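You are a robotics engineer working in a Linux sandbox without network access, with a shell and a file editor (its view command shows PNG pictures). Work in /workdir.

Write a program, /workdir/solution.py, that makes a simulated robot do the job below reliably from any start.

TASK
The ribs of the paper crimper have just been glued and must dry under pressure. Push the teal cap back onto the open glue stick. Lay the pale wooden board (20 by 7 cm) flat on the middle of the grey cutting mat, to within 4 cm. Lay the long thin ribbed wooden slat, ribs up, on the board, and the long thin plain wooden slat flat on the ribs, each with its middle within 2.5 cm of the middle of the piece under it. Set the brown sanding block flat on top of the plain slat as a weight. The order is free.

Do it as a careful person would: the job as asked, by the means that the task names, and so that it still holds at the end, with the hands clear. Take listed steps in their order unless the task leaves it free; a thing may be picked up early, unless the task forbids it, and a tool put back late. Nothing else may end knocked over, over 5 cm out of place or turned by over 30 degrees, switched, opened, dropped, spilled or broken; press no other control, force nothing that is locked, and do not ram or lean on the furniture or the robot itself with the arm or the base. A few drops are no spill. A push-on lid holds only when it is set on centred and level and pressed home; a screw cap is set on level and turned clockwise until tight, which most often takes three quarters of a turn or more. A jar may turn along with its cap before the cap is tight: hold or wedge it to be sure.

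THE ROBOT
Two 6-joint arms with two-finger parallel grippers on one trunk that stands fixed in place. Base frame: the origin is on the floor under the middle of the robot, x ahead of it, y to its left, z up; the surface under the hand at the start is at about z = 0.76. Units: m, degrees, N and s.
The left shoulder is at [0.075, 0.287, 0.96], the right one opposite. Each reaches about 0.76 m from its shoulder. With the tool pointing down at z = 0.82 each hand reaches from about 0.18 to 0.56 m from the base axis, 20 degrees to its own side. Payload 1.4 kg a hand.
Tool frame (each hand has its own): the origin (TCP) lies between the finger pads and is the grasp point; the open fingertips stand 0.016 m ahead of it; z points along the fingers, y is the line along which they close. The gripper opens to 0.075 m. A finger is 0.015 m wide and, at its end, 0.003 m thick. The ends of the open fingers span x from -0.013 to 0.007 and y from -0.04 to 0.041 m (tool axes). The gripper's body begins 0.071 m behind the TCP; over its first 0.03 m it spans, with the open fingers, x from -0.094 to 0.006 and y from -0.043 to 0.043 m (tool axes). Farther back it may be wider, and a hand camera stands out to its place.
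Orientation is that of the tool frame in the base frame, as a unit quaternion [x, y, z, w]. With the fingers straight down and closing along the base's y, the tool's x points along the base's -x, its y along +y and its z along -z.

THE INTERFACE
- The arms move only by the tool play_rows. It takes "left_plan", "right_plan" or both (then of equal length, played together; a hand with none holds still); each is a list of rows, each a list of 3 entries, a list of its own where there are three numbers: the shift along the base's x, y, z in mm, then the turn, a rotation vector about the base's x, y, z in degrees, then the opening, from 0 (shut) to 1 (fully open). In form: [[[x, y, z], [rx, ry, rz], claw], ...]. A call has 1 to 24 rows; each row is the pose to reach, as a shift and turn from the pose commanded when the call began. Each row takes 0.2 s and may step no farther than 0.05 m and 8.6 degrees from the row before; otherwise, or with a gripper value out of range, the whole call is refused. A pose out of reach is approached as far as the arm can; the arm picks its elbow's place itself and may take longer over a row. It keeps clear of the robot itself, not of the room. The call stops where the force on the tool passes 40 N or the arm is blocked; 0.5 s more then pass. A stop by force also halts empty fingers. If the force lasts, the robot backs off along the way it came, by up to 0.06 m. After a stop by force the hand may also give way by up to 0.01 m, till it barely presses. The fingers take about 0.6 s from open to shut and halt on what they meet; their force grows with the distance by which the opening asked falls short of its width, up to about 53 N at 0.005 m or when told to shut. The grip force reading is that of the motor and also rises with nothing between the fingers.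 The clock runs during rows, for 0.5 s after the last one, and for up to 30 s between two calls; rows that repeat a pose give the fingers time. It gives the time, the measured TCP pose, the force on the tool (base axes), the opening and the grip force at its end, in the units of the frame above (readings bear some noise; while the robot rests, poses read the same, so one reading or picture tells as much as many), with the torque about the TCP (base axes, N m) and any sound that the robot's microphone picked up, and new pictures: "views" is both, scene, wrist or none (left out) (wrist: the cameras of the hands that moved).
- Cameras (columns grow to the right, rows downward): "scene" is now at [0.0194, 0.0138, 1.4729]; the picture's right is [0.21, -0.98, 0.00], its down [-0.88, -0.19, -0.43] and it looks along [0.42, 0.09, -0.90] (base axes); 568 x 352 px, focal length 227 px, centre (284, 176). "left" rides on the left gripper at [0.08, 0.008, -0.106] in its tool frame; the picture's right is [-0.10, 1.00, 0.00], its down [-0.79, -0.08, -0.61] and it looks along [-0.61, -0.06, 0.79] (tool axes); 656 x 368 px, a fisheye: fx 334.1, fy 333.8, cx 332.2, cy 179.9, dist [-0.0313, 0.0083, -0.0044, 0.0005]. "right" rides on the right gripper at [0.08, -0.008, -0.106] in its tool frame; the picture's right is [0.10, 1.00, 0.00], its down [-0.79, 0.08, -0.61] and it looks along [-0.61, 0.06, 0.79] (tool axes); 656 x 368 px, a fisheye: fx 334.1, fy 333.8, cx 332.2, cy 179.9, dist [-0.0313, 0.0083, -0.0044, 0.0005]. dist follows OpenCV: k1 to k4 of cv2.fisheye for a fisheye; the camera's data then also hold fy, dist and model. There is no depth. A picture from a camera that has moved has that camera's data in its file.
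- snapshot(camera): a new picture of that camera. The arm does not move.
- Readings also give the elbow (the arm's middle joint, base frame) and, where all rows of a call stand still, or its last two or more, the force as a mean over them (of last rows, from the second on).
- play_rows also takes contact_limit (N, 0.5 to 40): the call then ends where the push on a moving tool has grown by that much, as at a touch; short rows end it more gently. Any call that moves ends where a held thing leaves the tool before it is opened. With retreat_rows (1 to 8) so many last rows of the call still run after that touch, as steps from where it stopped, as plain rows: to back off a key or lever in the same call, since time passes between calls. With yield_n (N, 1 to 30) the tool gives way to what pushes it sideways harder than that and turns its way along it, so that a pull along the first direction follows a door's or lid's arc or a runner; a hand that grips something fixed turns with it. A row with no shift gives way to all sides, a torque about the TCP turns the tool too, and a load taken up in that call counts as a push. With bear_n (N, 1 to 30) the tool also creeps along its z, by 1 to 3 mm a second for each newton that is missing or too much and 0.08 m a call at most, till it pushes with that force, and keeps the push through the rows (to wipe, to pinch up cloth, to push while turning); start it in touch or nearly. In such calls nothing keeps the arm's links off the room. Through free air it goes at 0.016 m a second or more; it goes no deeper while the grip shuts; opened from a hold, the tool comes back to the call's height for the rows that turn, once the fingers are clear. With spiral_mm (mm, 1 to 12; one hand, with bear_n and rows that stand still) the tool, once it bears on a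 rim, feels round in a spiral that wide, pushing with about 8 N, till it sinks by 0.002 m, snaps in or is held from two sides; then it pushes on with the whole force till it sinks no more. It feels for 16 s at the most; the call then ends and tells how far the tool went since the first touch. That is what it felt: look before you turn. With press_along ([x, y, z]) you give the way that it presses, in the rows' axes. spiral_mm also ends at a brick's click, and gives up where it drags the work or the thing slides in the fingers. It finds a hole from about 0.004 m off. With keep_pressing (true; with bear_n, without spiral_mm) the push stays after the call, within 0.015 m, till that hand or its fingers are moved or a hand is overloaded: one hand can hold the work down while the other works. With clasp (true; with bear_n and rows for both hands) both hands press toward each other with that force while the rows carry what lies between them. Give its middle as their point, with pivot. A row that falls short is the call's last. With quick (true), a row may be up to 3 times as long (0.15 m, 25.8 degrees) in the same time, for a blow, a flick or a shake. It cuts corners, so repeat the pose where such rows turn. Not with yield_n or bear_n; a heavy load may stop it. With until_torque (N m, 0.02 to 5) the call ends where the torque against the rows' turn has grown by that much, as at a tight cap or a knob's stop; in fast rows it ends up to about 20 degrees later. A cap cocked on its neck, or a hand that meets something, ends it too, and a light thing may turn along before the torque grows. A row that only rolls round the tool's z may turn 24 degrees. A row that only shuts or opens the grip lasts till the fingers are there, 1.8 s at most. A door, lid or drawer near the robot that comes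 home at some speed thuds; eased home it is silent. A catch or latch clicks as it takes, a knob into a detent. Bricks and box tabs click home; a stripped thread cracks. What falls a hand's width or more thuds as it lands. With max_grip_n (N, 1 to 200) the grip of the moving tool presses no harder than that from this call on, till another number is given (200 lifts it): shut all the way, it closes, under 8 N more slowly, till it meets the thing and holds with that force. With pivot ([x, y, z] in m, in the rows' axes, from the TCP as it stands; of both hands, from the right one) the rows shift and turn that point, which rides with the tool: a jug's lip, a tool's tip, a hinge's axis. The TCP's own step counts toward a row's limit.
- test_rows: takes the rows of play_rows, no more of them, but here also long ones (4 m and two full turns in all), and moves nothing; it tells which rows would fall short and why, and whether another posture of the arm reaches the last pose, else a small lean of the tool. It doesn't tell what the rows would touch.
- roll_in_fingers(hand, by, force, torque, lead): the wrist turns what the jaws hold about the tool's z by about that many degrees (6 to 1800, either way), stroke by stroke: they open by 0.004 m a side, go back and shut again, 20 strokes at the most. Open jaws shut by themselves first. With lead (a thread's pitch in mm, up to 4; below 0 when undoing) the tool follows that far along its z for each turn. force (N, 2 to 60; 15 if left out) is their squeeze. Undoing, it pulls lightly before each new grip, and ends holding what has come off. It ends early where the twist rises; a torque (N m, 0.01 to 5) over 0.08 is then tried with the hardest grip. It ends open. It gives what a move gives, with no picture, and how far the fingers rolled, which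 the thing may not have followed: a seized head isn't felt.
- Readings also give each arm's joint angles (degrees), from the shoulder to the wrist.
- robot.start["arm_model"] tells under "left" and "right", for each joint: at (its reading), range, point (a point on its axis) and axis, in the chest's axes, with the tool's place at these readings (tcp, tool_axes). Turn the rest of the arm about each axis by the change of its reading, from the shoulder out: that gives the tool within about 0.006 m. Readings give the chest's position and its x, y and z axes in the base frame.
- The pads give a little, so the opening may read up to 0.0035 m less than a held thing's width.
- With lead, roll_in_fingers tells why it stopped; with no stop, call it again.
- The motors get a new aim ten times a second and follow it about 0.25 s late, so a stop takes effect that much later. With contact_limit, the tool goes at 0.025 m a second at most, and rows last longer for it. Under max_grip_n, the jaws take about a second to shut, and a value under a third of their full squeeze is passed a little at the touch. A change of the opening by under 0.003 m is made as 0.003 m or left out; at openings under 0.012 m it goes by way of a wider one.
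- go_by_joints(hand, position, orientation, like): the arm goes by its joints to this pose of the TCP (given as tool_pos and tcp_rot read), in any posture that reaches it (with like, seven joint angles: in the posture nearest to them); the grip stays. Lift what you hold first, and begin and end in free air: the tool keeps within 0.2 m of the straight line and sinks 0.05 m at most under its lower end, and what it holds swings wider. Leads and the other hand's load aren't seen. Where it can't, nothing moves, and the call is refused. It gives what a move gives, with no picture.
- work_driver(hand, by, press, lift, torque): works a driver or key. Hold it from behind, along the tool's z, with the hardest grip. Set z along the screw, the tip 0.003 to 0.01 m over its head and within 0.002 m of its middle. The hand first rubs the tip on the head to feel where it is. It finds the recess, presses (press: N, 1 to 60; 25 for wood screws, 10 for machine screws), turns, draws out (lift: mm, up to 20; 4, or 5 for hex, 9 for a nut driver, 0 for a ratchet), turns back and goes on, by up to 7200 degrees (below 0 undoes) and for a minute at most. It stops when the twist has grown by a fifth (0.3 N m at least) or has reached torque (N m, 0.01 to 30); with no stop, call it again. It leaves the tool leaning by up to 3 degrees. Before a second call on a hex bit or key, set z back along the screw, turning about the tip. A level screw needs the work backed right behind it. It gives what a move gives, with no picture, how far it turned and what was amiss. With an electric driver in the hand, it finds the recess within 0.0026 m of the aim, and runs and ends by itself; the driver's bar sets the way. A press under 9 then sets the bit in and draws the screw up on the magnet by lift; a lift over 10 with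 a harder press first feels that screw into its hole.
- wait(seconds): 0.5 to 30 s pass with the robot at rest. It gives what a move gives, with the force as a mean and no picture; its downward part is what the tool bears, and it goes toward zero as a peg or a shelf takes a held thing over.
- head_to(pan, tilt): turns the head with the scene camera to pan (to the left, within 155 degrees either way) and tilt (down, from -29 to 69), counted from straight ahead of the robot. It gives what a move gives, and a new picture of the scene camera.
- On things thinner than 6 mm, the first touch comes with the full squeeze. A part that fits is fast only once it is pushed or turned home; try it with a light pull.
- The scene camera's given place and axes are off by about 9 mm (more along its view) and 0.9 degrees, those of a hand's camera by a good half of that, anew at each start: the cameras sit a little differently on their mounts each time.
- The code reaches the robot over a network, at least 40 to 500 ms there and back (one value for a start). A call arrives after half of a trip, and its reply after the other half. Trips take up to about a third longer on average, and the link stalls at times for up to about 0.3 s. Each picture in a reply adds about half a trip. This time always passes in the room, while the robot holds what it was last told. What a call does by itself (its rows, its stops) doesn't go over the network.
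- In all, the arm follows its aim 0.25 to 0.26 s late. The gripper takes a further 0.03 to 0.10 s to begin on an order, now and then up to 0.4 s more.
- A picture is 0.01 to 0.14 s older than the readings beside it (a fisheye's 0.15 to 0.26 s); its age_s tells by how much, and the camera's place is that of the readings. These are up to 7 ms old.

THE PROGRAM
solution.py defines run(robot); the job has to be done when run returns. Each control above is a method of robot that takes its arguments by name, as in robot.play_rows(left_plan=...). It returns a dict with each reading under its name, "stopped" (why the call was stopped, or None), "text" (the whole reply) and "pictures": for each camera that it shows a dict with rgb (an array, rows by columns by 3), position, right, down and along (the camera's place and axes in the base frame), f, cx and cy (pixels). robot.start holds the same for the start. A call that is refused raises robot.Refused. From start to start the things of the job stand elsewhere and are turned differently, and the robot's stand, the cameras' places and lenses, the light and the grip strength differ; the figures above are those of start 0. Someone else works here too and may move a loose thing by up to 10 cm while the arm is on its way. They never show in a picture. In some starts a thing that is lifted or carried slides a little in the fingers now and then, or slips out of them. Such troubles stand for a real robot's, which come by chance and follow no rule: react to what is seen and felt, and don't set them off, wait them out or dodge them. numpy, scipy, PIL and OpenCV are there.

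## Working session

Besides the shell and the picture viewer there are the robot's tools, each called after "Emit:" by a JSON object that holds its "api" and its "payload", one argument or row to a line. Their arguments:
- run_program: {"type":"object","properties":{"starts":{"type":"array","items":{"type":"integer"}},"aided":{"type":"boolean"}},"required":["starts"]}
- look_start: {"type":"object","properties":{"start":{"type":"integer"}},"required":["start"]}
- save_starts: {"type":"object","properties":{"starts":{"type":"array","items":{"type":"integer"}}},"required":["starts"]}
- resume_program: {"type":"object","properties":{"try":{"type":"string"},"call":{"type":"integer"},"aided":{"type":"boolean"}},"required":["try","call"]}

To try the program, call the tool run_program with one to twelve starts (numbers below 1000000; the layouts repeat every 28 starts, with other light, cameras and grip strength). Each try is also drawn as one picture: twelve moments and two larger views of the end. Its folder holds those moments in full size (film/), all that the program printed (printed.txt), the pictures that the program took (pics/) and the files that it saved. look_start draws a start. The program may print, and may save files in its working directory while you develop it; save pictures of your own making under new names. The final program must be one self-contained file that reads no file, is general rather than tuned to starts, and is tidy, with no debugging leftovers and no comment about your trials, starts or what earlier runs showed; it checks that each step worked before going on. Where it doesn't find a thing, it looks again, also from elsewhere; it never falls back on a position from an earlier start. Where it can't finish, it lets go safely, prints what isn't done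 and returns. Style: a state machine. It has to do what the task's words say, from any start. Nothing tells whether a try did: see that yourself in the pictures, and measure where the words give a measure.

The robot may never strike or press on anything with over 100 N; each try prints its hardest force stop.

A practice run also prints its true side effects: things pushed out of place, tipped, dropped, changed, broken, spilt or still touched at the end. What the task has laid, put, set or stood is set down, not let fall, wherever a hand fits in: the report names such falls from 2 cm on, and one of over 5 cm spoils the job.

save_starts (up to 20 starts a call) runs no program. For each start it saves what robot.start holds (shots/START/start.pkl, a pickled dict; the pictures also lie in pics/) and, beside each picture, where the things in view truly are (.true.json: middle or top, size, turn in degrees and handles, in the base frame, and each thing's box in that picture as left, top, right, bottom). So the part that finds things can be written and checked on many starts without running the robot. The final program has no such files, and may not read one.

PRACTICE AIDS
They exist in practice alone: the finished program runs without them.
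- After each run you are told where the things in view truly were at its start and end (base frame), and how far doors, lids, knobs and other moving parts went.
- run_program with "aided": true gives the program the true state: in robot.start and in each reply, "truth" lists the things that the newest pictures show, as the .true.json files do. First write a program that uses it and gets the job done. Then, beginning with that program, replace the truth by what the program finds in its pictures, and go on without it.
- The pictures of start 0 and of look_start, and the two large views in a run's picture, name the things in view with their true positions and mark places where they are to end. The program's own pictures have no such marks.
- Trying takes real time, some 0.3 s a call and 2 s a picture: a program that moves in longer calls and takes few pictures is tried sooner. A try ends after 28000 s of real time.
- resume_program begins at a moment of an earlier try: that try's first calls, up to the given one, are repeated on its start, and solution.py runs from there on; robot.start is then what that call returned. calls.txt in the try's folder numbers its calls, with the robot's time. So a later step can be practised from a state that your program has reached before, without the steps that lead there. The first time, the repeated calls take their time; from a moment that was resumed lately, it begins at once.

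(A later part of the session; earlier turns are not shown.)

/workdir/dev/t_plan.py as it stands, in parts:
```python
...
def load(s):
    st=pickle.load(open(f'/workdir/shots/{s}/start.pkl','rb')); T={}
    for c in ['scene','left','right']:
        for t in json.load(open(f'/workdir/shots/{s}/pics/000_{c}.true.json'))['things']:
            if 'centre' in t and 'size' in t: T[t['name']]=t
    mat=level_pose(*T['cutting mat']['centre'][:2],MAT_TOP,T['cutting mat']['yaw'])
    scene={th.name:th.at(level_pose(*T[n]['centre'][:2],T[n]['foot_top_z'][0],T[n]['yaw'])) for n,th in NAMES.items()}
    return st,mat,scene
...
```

```bash
cd /workdir && cat src/e_planning.py
```

```text
# ---------------------------------------------------------------- planning

HOVER = 0.04
SAFE_HEIGHT = 0.875
CARRY_GAP = 0.022
CAP_TILT = 15
TILTS = (0, 8, 14, 20, 25, 30, 35, 40)
PAD_MIDDLE = np.array([-0.001, 0, 0.01])
TIP_CORNERS = np.array([[7.1, 1.7, 12.9], [5.0, 0, 15.7], [-6.4, 0, 16.1]]) / 1000
TIP_SKIN = 0.0014
BOARD_TOLERANCE = 0.036
STICK_LEEWAY = 0.037
DETOUR_COST = 6.0


class Trouble(Exception):
    """A step did not work."""


@dataclass
class Body:
    """Points in the tool's frame, each with the room that it needs."""

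    points: np.ndarray
    margins: np.ndarray

    @staticmethod
    def of_hand(opening):
        z = np.array([16, 8, 0, -10, -20, -32, -45, -58, -70])
        back, thick = np.interp(-z, (-16, 23, 70), (-7, -36, -72)), np.interp(-z, (-16, 14, 58), (3, 7, 24))
        finger = np.concatenate([np.stack([7 + k * (back - 7), thick, z], 1) for k in (0, 0.5, 1)]) / 1000
        fingers = np.r_[on_finger(finger, 1, opening), on_finger(finger, -1, opening)]
        housing = combinations(np.linspace(-0.094, 0.01, 5), np.linspace(-0.046, 0.046, 5), (-0.071, -0.105))
        camera = np.array([[0.05, 0, -0.125], [0.086, 0, -0.113]])
        return Body(np.r_[fingers, housing, camera],
                    np.r_[0.0055 - 0.08 * fingers[:, 2], np.full(len(housing), 0.014), 0.035, 0.038])

    def carrying(self, thing, held):
        return Body(np.r_[self.points, held.apply(thing.cloud)], np.r_[self.margins, np.full(len(thing.cloud), 0.01)])


def tips_below(axes, opening):
    """How far the fingertips reach under the TCP."""
    tips = np.r_[on_finger(TIP_CORNERS, 1, opening), on_finger(TIP_CORNERS, -1, opening)]
    return TIP_SKIN - (axes[..., 2, :] @ tips.T).min(-1)


def ways_to_hold(thing, leaning):
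    """Tool poses in the thing's frame, and how awkward each is."""
    reach = max(thing.length / 2 - (0.013 if thing.width < 0.03 else 0.035), 0)
    offsets = np.linspace(-reach, reach, 1 + 2 * round(reach / 0.015))
    yaws = np.arange(-180, 180, 15) if thing.round else (0, 180)
    steepest = np.degrees(np.arcsin(min((thing.height - 0.003) / thing.width, 0.33))) if leaning else 0
    yaw, tilt, lean, offset = combinations(yaws, TILTS, np.unique(steepest * np.linspace(-1, 1, 7)), offsets).T
    axes = tool_axes(yaw, tilt, lean)
    places = offset[:, None] * X - axes @ PAD_MIDDLE
    places[:, 2] = np.where(lean == 0, thing.tips_at, 0.001) + tips_below(axes, thing.opening)
    droop = offset / (0.08 if thing.width < 0.03 else 0.2 * thing.length)
    return Pose(places, axes), droop ** 2 + ((tilt - 14) / 20) ** 2 + (lean / 8) ** 2


def rate(arm, tools, body, obstacles):
    """Cost of coming down to each tool pose; infinite where the arm or the hand doesn't get there."""
    spare = np.minimum(arm.joints_for(tools)[1], arm.joints_for(tools.shifted(HOVER * Z))[1])
    cost = np.full(spare.shape, np.inf)
    within = spare > 2
    points = tools[within].apply(body.points)
    room = np.full(points.shape[:-1], 1.0)
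    for obstacle in obstacles:
        room = np.minimum(room, np.maximum(obstacle.gap(points), points[..., 2] - obstacle.top))
    room = (room - body.margins).min(-1)
    cost[within] = np.where(room > 0, (4 / spare[within]) ** 2 + 2 * np.maximum(1 - room / 0.012, 0), np.inf)
    return cost


def in_the_way(thing, others):
    return [other for other in others if other.name != thing.name and other.top > thing.bottom + 0.0025]


@dataclass
class Transfer:
    """Which arm takes which thing how, and where it puts it."""

    arm: Arm
    thing: Thing
    grasp: Pose
    target: Pose
    cost: float


class Picks:
    """The ways in which the arms can take a thing where it lies; with no pose, anywhere."""

    def __init__(self, arms, thing, others, leaning=False):
        self.thing, self.hand = thing, Body.of_hand(thing.opening)
        grasps, awkward = ways_to_hold(thing, leaning)
        self.options = []
        for arm in arms:
            cost = awkward
            if thing.pose is not None:
                cost = cost + rate(arm, thing.pose @ grasps, self.hand, in_the_way(thing, others))
            if np.isfinite(cost).any():
                self.options.append((arm, grasps[np.isfinite(cost)], cost[np.isfinite(cost)]))

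    def to(self, target, others):
        """The transfers to the target, cheapest first."""
        placed = self.thing.at(target)
        obstacles = in_the_way(placed, others)
        if any(placed.gap_to(obstacle) < 0.01 for obstacle in obstacles):
            return []
        transfers = []
        for (arm, grasps, cost), flip in itertools.product(self.options, (0,) if placed.round else (0, 180)):
            pose = target.turned(Z, flip)
            cost = cost + rate(arm, pose @ grasps, self.hand, obstacles)
            transfers += [Transfer(arm, self.thing, grasps[k], pose, cost[k]) for k in np.argsort(cost)[:3] if cost[k] < np.inf]
        return sorted(transfers, key=lambda transfer: transfer.cost)

    def cost_to(self, target, others):
        return min((transfer.cost for transfer in self.to(target, others)), default=np.inf)


def capping_transfers(arms, cap, stick, others):
    """Transfers of the cap to its seat; the cap's own turn is free."""
    picks, transfers = Picks(arms, cap, others), []
    seats = Pose(stick.pose.p + SEAT * Z, turn(Z, np.arange(-180, 180, 15)))
    for arm, grasps, costs in picks.options:
        for k in np.argsort(costs)[:60]:
            tools = seats @ grasps[k]
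            tipped = seats @ tipped_cap(grasps[k], CAP_TILT) @ grasps[k]
            cost = costs[k] + sum(rate(arm, poses, picks.hand, []) for poses in (tools, tools.shifted(-0.05 * Z), tipped))
            cost += (wrap(tool_angles(grasps[k].R)[0] + seats.yaw - bearing(stick.pose.p - arm.base)) / 25) ** 2
            if cost.min() < np.inf:
                transfers.append(Transfer(arm, cap, grasps[k], seats[cost.argmin()], cost.min()))
    return sorted(transfers, key=lambda transfer: transfer.cost)


def tipped_cap(grasp, degrees):
    """The cap's own turn about the middle of its rim when the hand is tilted farther."""
    return Pose(np.zeros(3), turn(grasp.R[:, 1], -degrees))


def stack_on(board_pose):
    """The four pieces as they are to lie."""
    bottoms = np.cumsum([0] + [thing.height for thing in STACK])
    return [thing.at(board_pose.shifted(bottom * Z)) for thing, bottom in zip(STACK, bottoms)]


def lane(board_pose):
    """The room that the stack needs."""
    return replace(BOARD, length=RIBBED.length + 0.01, width=BOARD.width + 0.03, pose=board_pose)


def plan_layout(arms, mat, scene, level, stick_home):
    """Where the board is to lie and where the glue stick may stand, so that all that is left can be stacked."""
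    stick = scene[STICK.name]
    boards = [(0.0, scene[BOARD.name].pose, level)] if level else []
    if level < 2:
        shifts = [np.zeros(3), *(radius * heading(angle) for radius in (0.014, 0.026) for angle in range(0, 360, 45))]
        boards += [(DETOUR_COST * level + (norm(shift) / 0.022) ** 2 + (yaw / 60) ** 2, Pose(mat.p + shift, turn(Z, yaw)), 0)
                   for shift in shifts for yaw in range(-90, 90, 10)]
    layouts = [(cost, board, done, stick) for cost, board, done in boards]
    layouts += [(cost + DETOUR_COST, board, done, stick.at(Pose(stick_home + side * STICK_LEEWAY * board.R[:, 1], stick.pose.R)))
                for cost, board, done in boards for side in (1, -1) if side * (stick_home - board.p) @ board.R[:, 1] > -0.01]
    direct = [Picks(arms, scene[thing.name], [stick]) for thing in STACK]
    regrasped = [Picks(arms, thing, []) for thing in STACK]
    least = [min([DETOUR_COST] + [cost.min() for _, _, cost in picks.options]) for picks in direct]
    best, best_cost = None, np.inf
    for cost, board, done, standing in sorted(layouts, key=lambda layout: layout[0]):
        loose = [scene[thing.name] for thing in STACK[max(done, 1):]]
        cost += sum(least[done:]) + DETOUR_COST / 2 * sum(lane(board).gap_to(thing) < 0 for thing in loose)
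        if standing is not stick and any(standing.gap_to(thing) < 0.008 for thing in loose + [scene[BOARD.name]]):
            continue
        for k, placed in list(enumerate(stack_on(board)))[done:]:
            if cost < best_cost:
                step = direct[k].cost_to(placed.pose, [standing])
                if step > DETOUR_COST + least[k]:
                    step = min(step, DETOUR_COST + least[k] + regrasped[k].cost_to(placed.pose, [standing]))
                cost += step - least[k]
        if cost < best_cost:
            best, best_cost = (board, standing), cost
    if best is None:
        raise Trouble("there is no way to build the stack")
    return best


def parking_transfers(arms, mat, thing, others, board):
    """Transfers to free spots on the mat from which the thing can go onto the stack later."""
    final = next(placed for placed in stack_on(board) if placed.name == thing.name)
    stick = [other for other in others if other.name == STICK.name]
    picks = Picks(arms, thing, others, leaning=True)
    spots = []
    for x, y, yaw in combinations(*(np.arange(0.04 - half, half - 0.03, 0.03) for half in MAT_HALF), range(0, 180, 15)):
        spot = mat @ level_pose(x, y, 0, yaw)
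        spots.append((apart(spot, thing.pose) / 0.15 + abs(wrap(spot.yaw - thing.pose.yaw, 180)) / 90, thing.at(spot)))
    neighbours = [other for other in others if other.name != thing.name] + ([] if thing.name == BOARD.name else [lane(board)])
    transfers, tried = [], 0
    for effort, parked in sorted(spots, key=lambda spot: spot[0]):
        overhang = (abs(mat.inverse().apply(parked.pose.apply(parked.corners))[:, :2]) - MAT_HALF).max()
        if overhang > thing.length / 8 or any(parked.gap_to(other) < 0.02 for other in neighbours):
            continue
        there = picks.to(parked.pose, others)
        onward = Picks(arms, parked, others).cost_to(final.pose, stick) if there else np.inf
        transfers += [replace(transfer, cost=transfer.cost + effort + min(onward, 50)) for transfer in there[:1]]
        tried += 1 if onward == np.inf else 8
        if tried > 400:
            break
    return sorted(transfers, key=lambda transfer: transfer.cost)


def route(arm, start, goal, body, obstacles, floor, mat):
    """A low, short and free way between two tool poses, by one point between; with its cost.

    The poses begin and end straight over `start` and `goal`, as high as is needed there.
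    """
    first, last = (np.r_[pose.p, tool_angles(pose.R)] for pose in (start, goal))
    for end in (first, last):
        swing = bearing(end[:3] - arm.base)
        end[3] = swing + wrap(end[3] - swing)
    asides = [np.zeros(3), *(radius * heading(angle) for radius in (0.06, 0.12, 0.19) for angle in range(0, 360, 45))]
    vias = (first + last) / 2 + np.array([[*aside, yaw, tilt, 0] for aside in asides
                                          for yaw, tilt in ((0, 0), (25, 0), (-25, 0), (50, 0), (-50, 0), (0, 12))])[:, None]
    u = np.linspace(0, 1, 16)[:, None]
    ways = np.concatenate([first + u * (vias - first), vias + u[1:] * (last - vias)], 1)
    poses = Pose(ways[..., :3], tool_axes(*np.moveaxis(ways[..., 3:], -1, 0)))
    points = poses.apply(body.points)
    travel = np.cumsum(norm(np.diff(points, axis=1, prepend=points[:, :1])).max(-1), 1)
    margins = body.margins + np.minimum(0.3 * np.minimum(travel, travel[:, -1:] - travel), 0.012)[..., None]
    needed = np.full(margins.shape, floor)
    for obstacle in obstacles:
        over = obstacle.top + np.maximum(CARRY_GAP, body.margins)
        needed = np.where(obstacle.gap(points) < margins, np.maximum(needed, over), needed)
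    heights = poses.p[..., 2] + np.maximum(needed - points[..., 2], 0).max(-1)
    ramps = 1.5 * np.maximum(abs(travel[:, :, None] - travel[:, None]) - 0.015, 0)
    heights = (heights[:, None] - ramps).max(-1)
    heights = np.minimum(np.maximum.accumulate(heights, 1), np.maximum.accumulate(heights[:, ::-1], 1)[:, ::-1])
    poses = Pose(np.dstack([poses.p[..., :2], heights]), poses.R)
    off_mat = np.maximum(abs(mat.inverse().apply(points)[..., :2]) - MAT_HALF, 0).max((2, 3)).mean(1)
    costs = 30 * (heights - ways[..., 2]).max(1) + 3 * travel[:, -1] + 10 * off_mat
    spare = arm.joints_for(poses)[1]
    costs[spare.min(1) < min(0.5, arm.joints_for(start)[1] - 0.5)] = np.inf
    return poses[costs.argmin()], costs.min()


def carrying_route(transfer, start, goal, others, mat):
    body = Body.of_hand(transfer.thing.width).carrying(transfer.thing, transfer.grasp.inverse())
    obstacles = [other for other in others if other.name != transfer.thing.name]
    return route(transfer.arm, start, goal, body, obstacles, MAT_TOP + CARRY_GAP, mat)


def easiest(transfers, others, mat):
    """The transfer that is best with its way counted in; None if none has a way."""
    best, best_cost = None, np.inf
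    for k, transfer in enumerate(transfers[:16]):
        if best is None or (k < 6 and transfer.cost < best_cost - 2):
            start, goal = transfer.thing.pose @ transfer.grasp, transfer.target @ transfer.grasp
            cost = transfer.cost + carrying_route(transfer, start, goal, others, mat)[1]
            if cost < best_cost:
                best, best_cost = transfer, cost
    return best


def viewpoint(arm, point, yaw):
    """A pose high over all things from which the hand's camera sees the point well."""
    swing = wrap(bearing(point - arm.base) - yaw)
    turned, tilt, distance = combinations((0, 0.5, 1), range(0, 41, 5), np.arange(0.24, 0.5, 0.02)).T
    axes = tool_axes(yaw + turned * swing, tilt)
    sight = arm.mount.R @ turn(X, 13) @ Z
    poses = Pose(point - rotate(axes, arm.mount.p + distance[:, None] * sight), axes)
    fits = (arm.joints_for(poses)[1] > 4) & (poses.p[:, 2] > SAFE_HEIGHT + 0.02)
    if not fits.any():
        raise Trouble(f"the {arm.name} hand can't look there")
    return poses[np.where(fits, distance / 0.04 + tilt / 20 + turned * abs(swing) / 30, np.inf).argmin()]


def seated_grasp(thing, tool, planned):
    """The tool's pose in the thing's frame once the shut pads have squared and centred the thing."""
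    measured = thing.pose.inverse() @ tool
    yaw, _, lean = tool_angles(planned.R)
    axes = tool_axes(yaw, tool_angles(measured.R)[1], lean)
    across = heading(yaw + 90)
    return Pose(measured.p - across * (across @ (measured.p + axes @ PAD_MIDDLE)), axes)


def displacement(before, after):
    """How far the ends of a thing have moved."""
    turned = 0 if before.round else abs(wrap(before.pose.yaw - after.pose.yaw, 180))
    return norm(before.pose.p - after.pose.p) + np.radians(turned) * before.length / 2


def stacked(scene, mat):
    """How many pieces lie as they should, from the board up."""
    if BOARD.name not in scene or apart(scene[BOARD.name].pose, mat) > BOARD_TOLERANCE or scene[BOARD.name].bottom > MAT_TOP + 0.001:
        return 0
    for level, (aside, askew) in enumerate(((0.012, 10), (0.005, 2.5), (0.0065, 15)), 1):
        if STACK[level].name not in scene:
            return level
        offset = place_on(scene, level).inverse() @ scene[STACK[level].name].pose
        if (abs(offset.p) > (0.016, aside, 0.001)).any() or abs(wrap(offset.yaw, 180)) > askew:
            return level
    return len(STACK)


def place_on(scene, level):
    """Where the piece of this level belongs, on the pieces as they lie."""
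    under = scene[STACK[level - 1].name]
    place = under.pose.shifted(under.height * Z)
    if STACK[level] is BLOCK:
        across = place.R[:, 1]
        place = place.shifted(0.6 * across * (across @ (scene[RIBBED.name].pose.p - place.p)))
    return place
```

```bash
cd /workdir && cat src/h_job.py dev/truth_sight.py dev/tracer.py mk_truth.sh
```

```text
# ---------------------------------------------------------------- the job

MOST_SETBACKS = 14
MOST_DECISIONS = 60


class State(Enum):
    SURVEY = auto()
    DECIDE = auto()
    APPROACH = auto()
    GRASP = auto()
    CARRY = auto()
    PRESS_CAP = auto()
    SET_DOWN = auto()
    RELEASE = auto()
    RECOVER = auto()
    CONFIRM = auto()
    GIVE_UP = auto()
    DONE = auto()


class Job:
    """The state machine. Each state is the method of its name and gives the next state."""

    def __init__(self, robot):
        self.robot = robot
        self.arms = [Arm(name, robot.start) for name in ("left", "right")]
        self.driver = Driver(robot, self.arms)
        self.sight = Sight(robot, self.arms)
        self.transfer = self.layout = self.stick_home = None
        self.planned_on = {}
        self.holding = False
        self.setbacks = self.decisions = 0

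    def run(self):
        state = State.SURVEY
        while state is not State.DONE:
            try:
                state = getattr(self, state.name.lower())()
            except (Trouble, self.robot.Refused) as trouble:
                print(f"{state.name}: {trouble}")
                self.setbacks += 1
                state = State.RECOVER if self.setbacks <= MOST_SETBACKS else State.GIVE_UP

    # ---- states

    def survey(self):
        for arm in self.arms:
            self.park(arm)
        self.sight.survey()
        for arm in self.arms:
            for point in self.sight.worth_a_look(arm):
                self.look_at(arm, point, bearing(point - arm.base))
        if self.sight.missing():
            raise Trouble("not found: " + ", ".join(self.sight.missing()))
        return State.DECIDE

    def decide(self):
        self.decisions += 1
        if self.decisions > MOST_DECISIONS:
            return State.GIVE_UP
        if self.sight.missing():
            return State.SURVEY
        if not self.left_to_do():
            return State.CONFIRM
        self.transfer = self.next_transfer()
        self.planned_on = dict(self.scene)
        return State.APPROACH

    def approach(self):
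        arm, thing = self.transfer.arm, self.transfer.thing
        tool = thing.pose @ self.transfer.grasp
        self.look_at(arm, (thing.pose.p + tool.p) / 2, tool_angles(tool.R)[0])
        if self.disturbed():
            return State.DECIDE
        self.driver.grip(arm, thing.opening)
        self.travel(arm, self.pick_pose().shifted(HOVER * Z), MAT_TOP + CARRY_GAP)
        self.sight.look(arm)
        return State.DECIDE if self.disturbed() else State.GRASP

    def grasp(self):
        arm, thing = self.transfer.arm, self.scene[self.transfer.thing.name]
        tool = self.pick_pose()
        self.driver.line(arm, tool.shifted(0.01 * Z), CAREFUL)
        if thing.tips_at == 0 and thing.bottom < MAT_TOP + BOARD.height + 0.001:
            over = self.driver.touch_down(arm, tool, 0.008)
            thing = thing.at(thing.pose.shifted(over * Z))
        else:
            self.driver.line(arm, tool, SLOW)
            over = arm.pose.p[2] - tool.p[2]
        if over > 0.005:
            raise Trouble(f"the fingers were held up over the {thing.name}")
        self.driver.grip(arm, 0, thing.squeeze)
        self.holding = True
        self.transfer = replace(self.transfer, thing=thing, grasp=seated_grasp(thing, arm.pose, self.transfer.grasp))
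        self.check_hold()
        self.driver.line(arm, arm.pose.shifted(0.015 * Z), 2 * SLOW)
        self.check_hold()
        return State.CARRY

    def carry(self):
        arm, thing = self.transfer.arm, self.transfer.thing
        self.look_in_hand()
        lift = (TIP - SEAT + 0.028) if thing.name == CAP.name else CARRY_GAP
        goal = (self.transfer.target @ self.transfer.grasp).shifted(lift * Z)
        way, cost = carrying_route(self.transfer, arm.pose, goal, self.scene.values(), self.sight.mat)
        if cost == np.inf:
            raise Trouble(f"there is no way to carry the {thing.name}")
        self.driver.follow(arm, way, CAREFUL)
        self.look_in_hand()
        return State.PRESS_CAP if thing.name == CAP.name else State.SET_DOWN

    def press_cap(self):
        arm, grasp = self.transfer.arm, self.transfer.grasp

        def rim_at(height, ahead, tilt):
            stick = self.scene[STICK.name].pose
            rim = Pose(stick.p + height * Z, self.transfer.target.R) @ tipped_cap(grasp, tilt)
            tool = rim @ grasp
            return tool.shifted(ahead * heading(tool_angles(tool.R)[0]))

        for height in (TIP + 0.022, TIP + 0.009):
            self.driver.line(arm, rim_at(height, 0, CAP_TILT), SLOW)
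            self.look_in_hand()
            grasp = self.transfer.grasp
        for height, ahead, tilt in ((NECK + 0.005, 0, CAP_TILT), (NECK - 0.002, -0.003, CAP_TILT),
                                    (NECK - 0.005, -0.001, CAP_TILT / 2), (SEAT + 0.004, 0, 0)):
            goal = rim_at(height, ahead, tilt)
            self.driver.line(arm, goal, SLOW)
            if arm.pose.p[2] - goal.p[2] > 0.005:
                raise Trouble("the cap does not go over the glue stick's neck")
        self.driver.heard = ""
        self.driver.touch_down(arm, rim_at(SEAT + 0.002, 0, 0), 0.008)
        for _ in range(9):
            self.driver.press(arm, goal, 2.5)
            if "snap" in self.driver.heard:
                break
        else:
            raise Trouble("the cap did not snap home")
        self.sight.note_capped()
        return State.RELEASE

    def set_down(self):
        arm = self.transfer.arm
        self.driver.line(arm, (self.transfer.target @ self.transfer.grasp).shifted(0.01 * Z), 2 * SLOW)
        self.look_in_hand()
        if self.driver.touch_down(arm, self.transfer.target @ self.transfer.grasp, 0.015) > 0.006:
            raise Trouble(f"the {self.transfer.thing.name} was held up over its place")
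        self.sight.note_placed(self.transfer.thing.at(self.transfer.target))
        return State.RELEASE

    def release(self):
        arm, thing = self.transfer.arm, self.transfer.thing
        self.let_go(arm, thing.opening)
        self.sight.look(arm)
        self.look_at(arm, self.transfer.target.p, tool_angles(arm.pose.R)[0])
        return State.DECIDE

    def recover(self):
        if self.holding and self.grips_something():
            self.put_back()
        elif self.holding:
            self.let_go(self.transfer.arm, self.transfer.thing.opening)
        self.layout = None
        return State.SURVEY

    def confirm(self):
        for arm in self.arms:
            self.park(arm)
        self.sight.survey()
        if self.sight.missing() or self.left_to_do():
            return State.SURVEY
        print("Done: the cap is on, and the board, both slats and the block are stacked on the mat.")
        return State.DONE

    def give_up(self):
        print("Not done: " + "; ".join(self.left_to_do()))
        return State.DONE

    # ---- deciding

    @property
    def scene(self):
        return self.sight.scene

    def left_to_do(self):
        steps = [f"the {thing.name} is not in its place" for thing in STACK[stacked(self.scene, self.sight.mat):]]
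        return steps if self.sight.capped else ["the cap is not on the glue stick"] + steps

    def next_transfer(self):
        mat, things = self.sight.mat, list(self.scene.values())
        stick = self.scene[STICK.name]
        if self.stick_home is None:
            self.stick_home = stick.pose.p
        if not self.sight.capped:
            return self.chosen(CAP, capping_transfers(self.arms, self.scene[CAP.name], stick, things))
        level = stacked(self.scene, mat)
        if self.layout is None:
            self.layout = plan_layout(self.arms, mat, self.scene, level, self.stick_home)
        board, standing = self.layout
        if apart(standing.pose, stick.pose) > 0.008:
            return self.chosen(STICK, Picks(self.arms, stick, things).to(standing.pose, things))
        if level and apart(board, self.scene[BOARD.name].pose) < 0.008:
            board = self.scene[BOARD.name].pose
        else:
            level = 0
        thing = self.scene[STACK[level].name]
        for later in (self.scene[later.name] for later in STACK[:level:-1]):
            if lane(board).gap_to(later) < 0 or (later.bottom > thing.bottom + 0.002 and later.gap_to(thing) < 0):
                return self.chosen(later, parking_transfers(self.arms, mat, later, things, board))
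        target = board if level == 0 else place_on(self.scene, level)
        transfer = easiest(Picks(self.arms, thing, things).to(target, things), things, mat)
        return transfer or self.chosen(thing, parking_transfers(self.arms, mat, thing, things, board))

    def chosen(self, thing, transfers):
        transfer = easiest(transfers, self.scene.values(), self.sight.mat)
        if transfer is None:
            raise Trouble(f"there is no way to move the {thing.name}")
        return transfer

    def disturbed(self):
        """Whether something is not where it was when the transfer was planned."""
        moved = [name for name, thing in self.planned_on.items()
                 if name not in self.scene or displacement(thing, self.scene[name]) > 0.012]
        if moved:
            self.layout = None
        return bool(moved)

    # ---- doing

    def pick_pose(self):
        return self.scene[self.transfer.thing.name].pose @ self.transfer.grasp

    def travel(self, arm, goal, floor):
        way, cost = route(arm, arm.pose, goal, Body.of_hand(arm.opening), self.scene.values(), floor, self.sight.mat)
        if cost == np.inf:
            raise Trouble(f"the {arm.name} hand finds no way")
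        self.driver.follow(arm, way.then(goal), FAST)

    def park(self, arm):
        if norm(arm.pose.p - PARKED[arm.name].p) > 0.04:
            self.travel(arm, PARKED[arm.name], MAT_TOP + HOVER)

    def look_at(self, arm, point, yaw):
        self.park(next(other for other in self.arms if other is not arm))
        self.travel(arm, viewpoint(arm, point, yaw), MAT_TOP + CARRY_GAP)
        if arm.claw < 1:
            self.driver.grip(arm, FULL_OPENING)
        self.sight.look(arm)

    def grips_something(self):
        return self.transfer.arm.opening > 0.004

    def check_hold(self):
        thing, opening = self.transfer.thing, self.transfer.arm.opening
        if not -0.005 < opening - thing.width < 0.006:
            raise Trouble(f"the {thing.name} is not held: the fingers are {1000 * opening:.0f} mm apart")

    def look_in_hand(self):
        self.check_hold()
        grasp = self.sight.look_in_hand(self.transfer.arm, self.transfer.thing, self.transfer.grasp)
        self.transfer = replace(self.transfer, grasp=grasp)

    def let_go(self, arm, opening):
        self.driver.relax(arm)
        self.driver.grip(arm, opening)
        self.holding = False
        self.driver.line(arm, arm.pose.shifted(HOVER * Z), 2 * SLOW)

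    def put_back(self):
        arm, thing = self.transfer.arm, self.transfer.thing
        origin = thing.pose @ self.transfer.grasp
        self.driver.relax(arm)
        if apart(arm.pose, origin) > 0.005:
            way, cost = carrying_route(self.transfer, arm.pose, origin.shifted(0.015 * Z), self.scene.values(), self.sight.mat)
            self.driver.follow(arm, way.then(origin.shifted(0.015 * Z)), CAREFUL)
        self.driver.touch_down(arm, origin, 0.02)
        self.let_go(arm, min(arm.opening + 0.015, FULL_OPENING))


def run(robot):
    Job(robot).run()
import pickle,time
np.set_printoptions(precision=3,suppress=True,linewidth=200)
NAMES={'scrap board':BOARD,'three-rib crimper slat':RIBBED,'spare slat':PLAIN,'sanding block':BLOCK,'glue stick':STICK,'glue stick cap':CAP}
OUT=open('out.txt','w'); LOG=[]
def say(*a): print(*a,file=OUT,flush=True)
class Sight:
    def __init__(s,robot,arms):
        s.robot,s.arms=robot,arms; s.scene={}; s.capped=False; s.T={}; s.truth(robot.start)
        t=s.T['cutting mat']; s.mat=level_pose(*t['centre'][:2],MAT_TOP,t['yaw']); s.update()
        for a in arms: s.calibrate(a,robot.start,True,'start')
    def truth(s,r): s.T.update({t['name']:t for t in r.get('truth',[]) if 'centre' in t and 'size' in t})
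    def update(s,skip=None):
        for n,th in NAMES.items():
            if n not in s.T or th.name==skip or (th is CAP and s.capped): continue
            t=s.T[n]; z=t['centre'][2]-(.089 if th is STICK else th.height)/2
            levels=np.array([.76,.762]+([.774] if th is RIBBED else [.779] if th is PLAIN else [.782] if th is BLOCK else [])); k=abs(levels-z).argmin()
            z=levels[k] if abs(levels[k]-z)<.0025 else z
            yaw=t['yaw']
            if th.name in s.scene: old=s.scene[th.name].pose.yaw; yaw=old if th.round else old+wrap(yaw-old,180)
            s.scene[th.name]=th.at(level_pose(*t['centre'][:2],z,yaw))
    def calibrate(s,a,r,empty,tag,held=None):
        v=View(r['pictures'][a.name]); p0=a.pose
        if empty and a.finger_fits<4: a.fit_fingers(v)
        a.hide_hand(v); things=[t for t in s.scene.values() if not held or t.name!=held[0].name]+([held[0].at(a.pose@held[1].inverse())] if held else [])
        f=a.learn(v,s.mat,things)
        pic=dict(r['pictures'][a.name]); pic['rgb']=cv2.imencode('.png',np.asarray(pic['rgb'],np.uint8))[1].tobytes()
        c=a.camera_in_tool()
        LOG.append(dict(tag=tag,cam=a.name,pic=pic,truth=r.get('truth'),T=dict(s.T),pose=(v.pose.p,v.pose.R),tool=(a.pose.p,a.pose.R),mount=(c.p,c.R),opening=a.opening,joints=a.joints,capped=s.capped,held=held and (held[0].name,held[1].p,held[1].R),fit=(f.agreeing,f.expected)))
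        say('   look',len(LOG)-1,a.name[0],tag,f.agreeing,'/',f.expected,'jump',(a.pose.minus(p0)*[1e3,1e3,1e3,1,1,1]).round(1))
    def survey(s):
        r=s.robot.head_to(pan=0,tilt=58); s.truth(r); s.update()
        pic=dict(r['pictures']['scene']); pic['rgb']=cv2.imencode('.png',np.asarray(pic['rgb'],np.uint8))[1].tobytes()
        LOG.append(dict(tag='survey',cam='scene',pic=pic,truth=r.get('truth'),T=dict(s.T),capped=s.capped,joints=[a.joints for a in s.arms]))
    def worth_a_look(s,arm):
        return [s.mat.apply([-arm.side*.12*np.sign(s.mat.R[1,0]*-1),0,0])]
    def missing(s): return [t.name for t in THINGS if t.name not in s.scene and not(t is CAP and s.capped)]
    def look(s,a):
        r=s.robot.snapshot(camera=a.name); s.truth(r); s.update(); s.calibrate(a,r,True,STATE[0])
    def look_in_hand(s,a,thing,grasp):
        r=s.robot.snapshot(camera=a.name); s.truth(r); s.update(thing.name); s.calibrate(a,r,False,STATE[0],(thing,grasp))
        n=next(k for k,v in NAMES.items() if v.name==thing.name); t=s.T[n]; e=a.pose@grasp.inverse()
        d=(np.array(t['centre'])-e.apply([0,0,(.089 if n=='glue stick' else thing.height)/2]))@e.R
        say('     in hand',thing.name,'true-believed',(d*1e3).round(1),'dyaw %.1f'%wrap(t['yaw']-e.yaw,180),'tilt',t['tilt'],'op',a.opening)
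        return grasp
    def note_capped(s): s.capped=True; s.scene.pop('cap')
    def note_placed(s,thing): s.scene[thing.name]=thing
STATE=['']

def _wrap_states():
    for st in State:
        n=st.name.lower()
        if hasattr(Job,n):
            def w(self,f=getattr(Job,n),n=n):
                STATE[0]=n; t0=time.time()
                try: r=f(self)
                except Exception as e: say('!!',n,repr(e)); raise
                if n=='decide' and r is State.APPROACH:
                    t=self.transfer; a=tool_angles(t.grasp.R)
                    say(f'== {t.thing.name} {t.arm.name} tilt {a[1]:.0f} lean {a[2]:.0f} off {t.grasp.p[0]*np.cos(np.radians(a[0]))*1e3:.0f} cost {t.cost:.1f}',t.thing.pose.p,'%.0f'%t.thing.pose.yaw,'->',t.target.p,'%.0f'%t.target.yaw,'%.0fs'%(time.time()-t0))
                if n=='release' and hasattr(self.sight,'T') and self.sight.T:
                    t=self.transfer; k=next(k for k,v in NAMES.items() if v.name==t.thing.name); u=self.sight.T[k]
                    say('   placed',((np.array(u['centre'])-t.target.apply([0,0,t.thing.height/2]))@t.target.R*1e3).round(1),'dyaw %.1f'%wrap(u['yaw']-t.target.yaw,180),'tilt',u['tilt'])
                return r
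            setattr(Job,n,w)
    f0=Driver.touch_down
    def td(self,arm,goal,deepest):
        r=f0(self,arm,goal,deepest); say('   touch',((arm.pose.p-goal.p)@turn(Z,tool_angles(goal.R)[0])*1e3).round(1),'aim depth %.1f'%((arm.true_pose(arm.aim).p[2]-goal.p[2])*1e3),'F',arm.force); return r
    Driver.touch_down=td
    f2=Driver.press
    def pr(self,arm,pose,more):
        f2(self,arm,pose,more); say('   press',((arm.pose.p-pose.p)@turn(Z,tool_angles(pose.R)[0])*1e3).round(1),(arm.aim-arm.joints).round(1)[1:4],'F',arm.force)
    Driver.press=pr
    f1=Driver.read
    def rd(self,reply):
        f1(self,reply)
        if reply.get('heard') or reply.get('stopped'): say('   HEARD/STOP',reply.get('heard'),reply.get('stopped'),reply['time_s'],[a.force for a in self.arms],[a.opening for a in self.arms])
    Driver.read=rd
_wrap_states()
def run(robot):
    try: Job(robot).run()
    finally: pickle.dump(LOG,open('log.pkl','wb'))
cd /workdir; cat src/[a-f]_*.py dev/truth_sight.py src/h_job.py dev/tracer.py > solution.py; python3 -m pyflakes solution.py 2>/dev/null | head; python3 -m py_compile solution.py
```

```bash
cd /workdir && cat dev/show.py dev/t_plan.py; python3 - <<'E'
import pickle
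L=pickle.load(open('runs/012_start14/log.pkl','rb'))
print([(i,e['tag'],e['cam'][0],e.get('held') and e['held'][0]) for i,e in enumerate(L)])
print(L[2]['T'].keys()); print(L[2]['T']['spare slat'])
E
python3 dev/show.py 2 1.5 - 012_start14:2 012_start0:2 012_start21:2 012_start25:2
```

```text
import sys,pickle,cv2,numpy as np
# show.py cols scale crop(x0,y0,x1,y1|-) run:idx,idx ...
cols=int(sys.argv[1]); sc=float(sys.argv[2]); ims=[]
for spec in sys.argv[4:]:
  run,idx=spec.split(':'); L=pickle.load(open(f'/workdir/runs/{run}/log.pkl','rb'))
  for k in idx.split(','):
    e=L[int(k)]; im=cv2.imdecode(np.frombuffer(e['pic']['rgb'],np.uint8),1)
    big=np.zeros((368,656,3),np.uint8); big[:im.shape[0],:im.shape[1]]=im; im=big
    if sys.argv[3]!='-': x0,y0,x1,y1=map(int,sys.argv[3].split(',')); im=im[y0:y1,x0:x1]
    im=cv2.resize(im,None,fx=sc,fy=sc,interpolation=cv2.INTER_CUBIC if sc>1 else cv2.INTER_AREA); cv2.putText(im,f'{run[9:]}:{k} {e["tag"]}',(4,14),0,.5,(255,0,0),1); ims.append(im)
while len(ims)%cols: ims.append(ims[0]*0)
cv2.imwrite('/tmp/m.png',np.vstack([np.hstack(ims[i:i+cols]) for i in range(0,len(ims),cols)])[...,::-1])
import sys,json,pickle,time,glob
exec(''.join(open(f).read() for f in sorted(glob.glob('/workdir/src/[a-f]_*.py'))))
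np.set_printoptions(precision=3,suppress=True,linewidth=200)
NAMES={'scrap board':BOARD,'three-rib crimper slat':RIBBED,'spare slat':PLAIN,'sanding block':BLOCK,'glue stick':STICK,'glue stick cap':CAP}
def load(s):
    st=pickle.load(open(f'/workdir/shots/{s}/start.pkl','rb')); T={}
    for c in ['scene','left','right']:
        for t in json.load(open(f'/workdir/shots/{s}/pics/000_{c}.true.json'))['things']:
            if 'centre' in t and 'size' in t: T[t['name']]=t
    mat=level_pose(*T['cutting mat']['centre'][:2],MAT_TOP,T['cutting mat']['yaw'])
    scene={th.name:th.at(level_pose(*T[n]['centre'][:2],T[n]['foot_top_z'][0],T[n]['yaw'])) for n,th in NAMES.items()}
    return st,mat,scene
def desc(t):
    a=tool_angles(t.grasp.R); off=t.grasp.p[0]*np.cos(np.radians(a[0]))
    return f'{t.thing.name[:7]}:{t.arm.name[0]} t{a[1]:.0f} l{a[2]:.0f} o{off*1e3:.0f} c{t.cost:.1f}'
def carry(t,scene,mat):
    r,c=carrying_route(t,t.thing.pose@t.grasp,t.target@t.grasp,scene.values(),mat)
    return ' h%.0f'%(((r@t.grasp.inverse()).p[:,2].max()-MAT_TOP)*1e3)
if __name__=='__main__':
  for s in map(int,sys.argv[1:] or range(28)):
    st,mat,scene=load(s); arms=[Arm(n,st) for n in('left','right')]; t0=time.time(); out=[]
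    ts=capping_transfers(arms,scene['cap'],scene['glue stick'],list(scene.values())); t=easiest(ts,scene.values(),mat); out.append(desc(t) if t else 'CAPFAIL'); scene.pop('cap')
    home=scene['glue stick'].pose.p
    board,stick=plan_layout(arms,mat,scene,0,home); out.append(f'[yaw {board.yaw:.0f} off {apart(board,mat)*1e3:.0f} {time.time()-t0:.0f}s]')
    def do(ts,tag=''):
        t=easiest(ts,scene.values(),mat)
        if not t: out.append('FAIL'+tag+str(len(ts))); return
        out.append(tag+desc(t)+carry(t,scene,mat)); scene[t.thing.name]=t.thing.at(t.target)
    if stick is not scene['glue stick']: do(Picks(arms,scene['glue stick'],scene.values()).to(stick.pose,scene.values()),'*')
    for th in STACK[:0:-1]:
        if lane(board).gap_to(scene[th.name])<0: do(parking_transfers(arms,mat,scene[th.name],list(scene.values()),board),'*park ')
    for placed in stack_on(board):
        ts=Picks(arms,scene[placed.name],scene.values()).to(placed.pose,scene.values())
        if not ts:
            do(parking_transfers(arms,mat,scene[placed.name],list(scene.values()),board),'*stage ')
            ts=Picks(arms,scene[placed.name],scene.values()).to(placed.pose,scene.values())
        do(ts)
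    print(s,' | '.join(out),f'{time.time()-t0:.0f}s',flush=True)
[(0, 'start', 'l', None), (1, 'start', 'r', None), (2, 'survey', 's', None), (3, 'survey', 'l', None), (4, 'survey', 'r', None), (5, 'approach', 'r', None), (6, 'approach', 'r', None), (7, 'carry', 'r', 'cap'), (8, 'carry', 'r', 'cap'), (9, 'press_cap', 'r', 'cap'), (10, 'press_cap', 'r', 'cap'), (11, 'release', 'r', None), (12, 'release', 'r', None), (13, 'approach', 'r', None), (14, 'approach', 'r', None), (15, 'carry', 'r', 'board'), (16, 'carry', 'r', 'board'), (17, 'set_down', 'r', 'board'), (18, 'release', 'r', None), (19, 'release', 'r', None), (20, 'approach', 'r', None), (21, 'approach', 'r', None), (22, 'carry', 'r', 'ribbed slat'), (23, 'carry', 'r', 'ribbed slat'), (24, 'set_down', 'r', 'ribbed slat'), (25, 'release', 'r', None), (26, 'release', 'r', None), (27, 'approach', 'l', None), (28, 'approach', 'l', None), (29, 'carry', 'l', 'plain slat'), (30, 'carry', 'l', 'plain slat'), (31, 'set_down', 'l', 'plain slat'), (32, 'release', 'l', None), (33, 'release', 'l', None), (34, 'approach', 'l', None), (35, 'approach', 'l', None), (36, 'carry', 'l', 'sanding block'), (37, 'carry', 'l', 'sanding block'), (38, 'set_down', 'l', 'sanding block'), (39, 'release', 'l', None), (40, 'release', 'l', None), (41, 'approach', 'l', None), (42, 'approach', 'l', None), (43, 'carry', 'l', 'sanding block'), (44, 'carry', 'l', 'sanding block'), (45, 'set_down', 'l', 'sanding block'), (46, 'release', 'l', None), (47, 'release', 'l', None), (48, 'survey', 's', None)]
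dict_keys(['glue stick', 'scrap board', 'three-rib crimper slat', 'spare slat', 'sanding block', 'glue stick cap', 'cutting mat'])
{'name': 'spare slat', 'centre': [0.43, 0.228, 0.762], 'size': [0.292, 0.02, 0.003], 'yaw': 45.0, 'tilt': 0, 'foot_top_z': [0.76, 0.763]}
```

View /tmp/m.png

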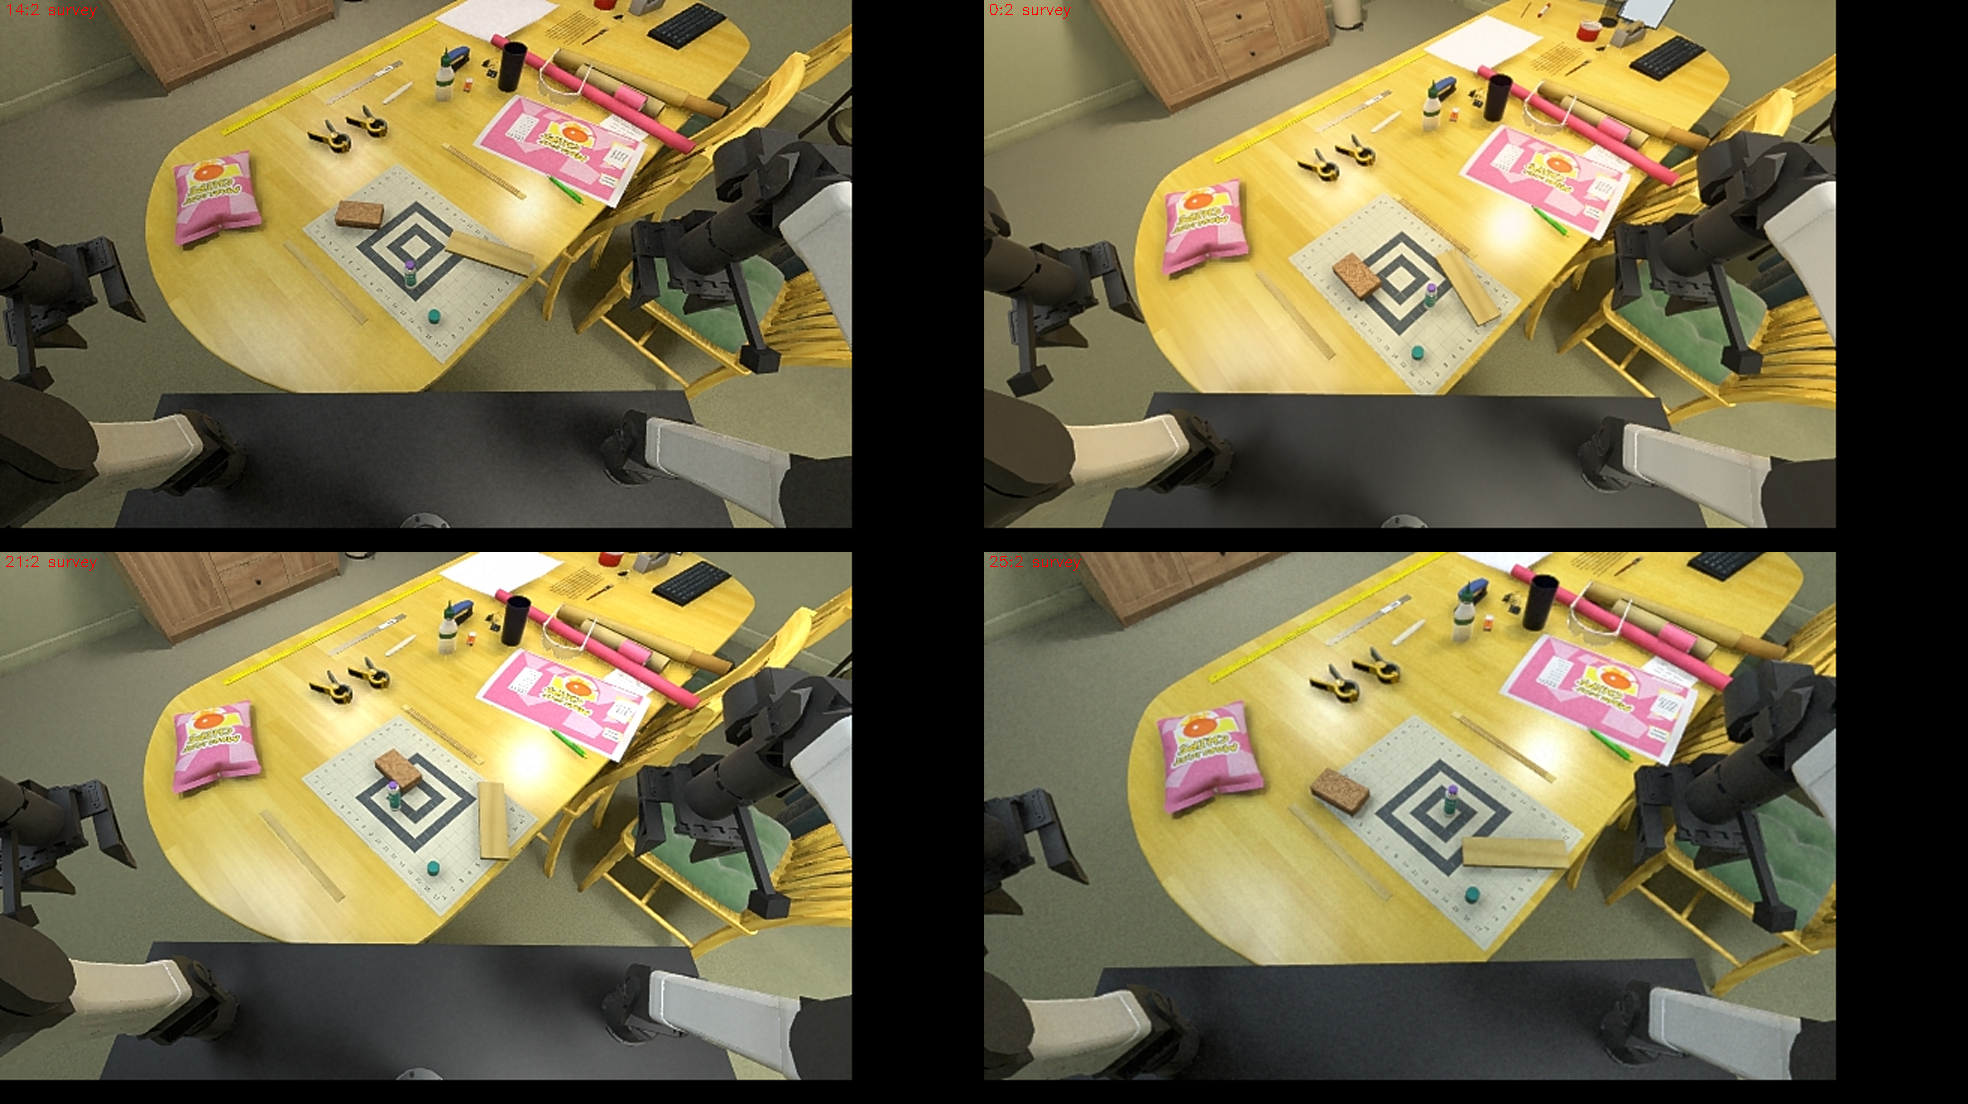

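```bash
cd /workdir && python3 dev/show.py 3 1 - 012_start25:3,4,5,6,7,9,10,11,12,13,14,15
```

```text
(no output)
```

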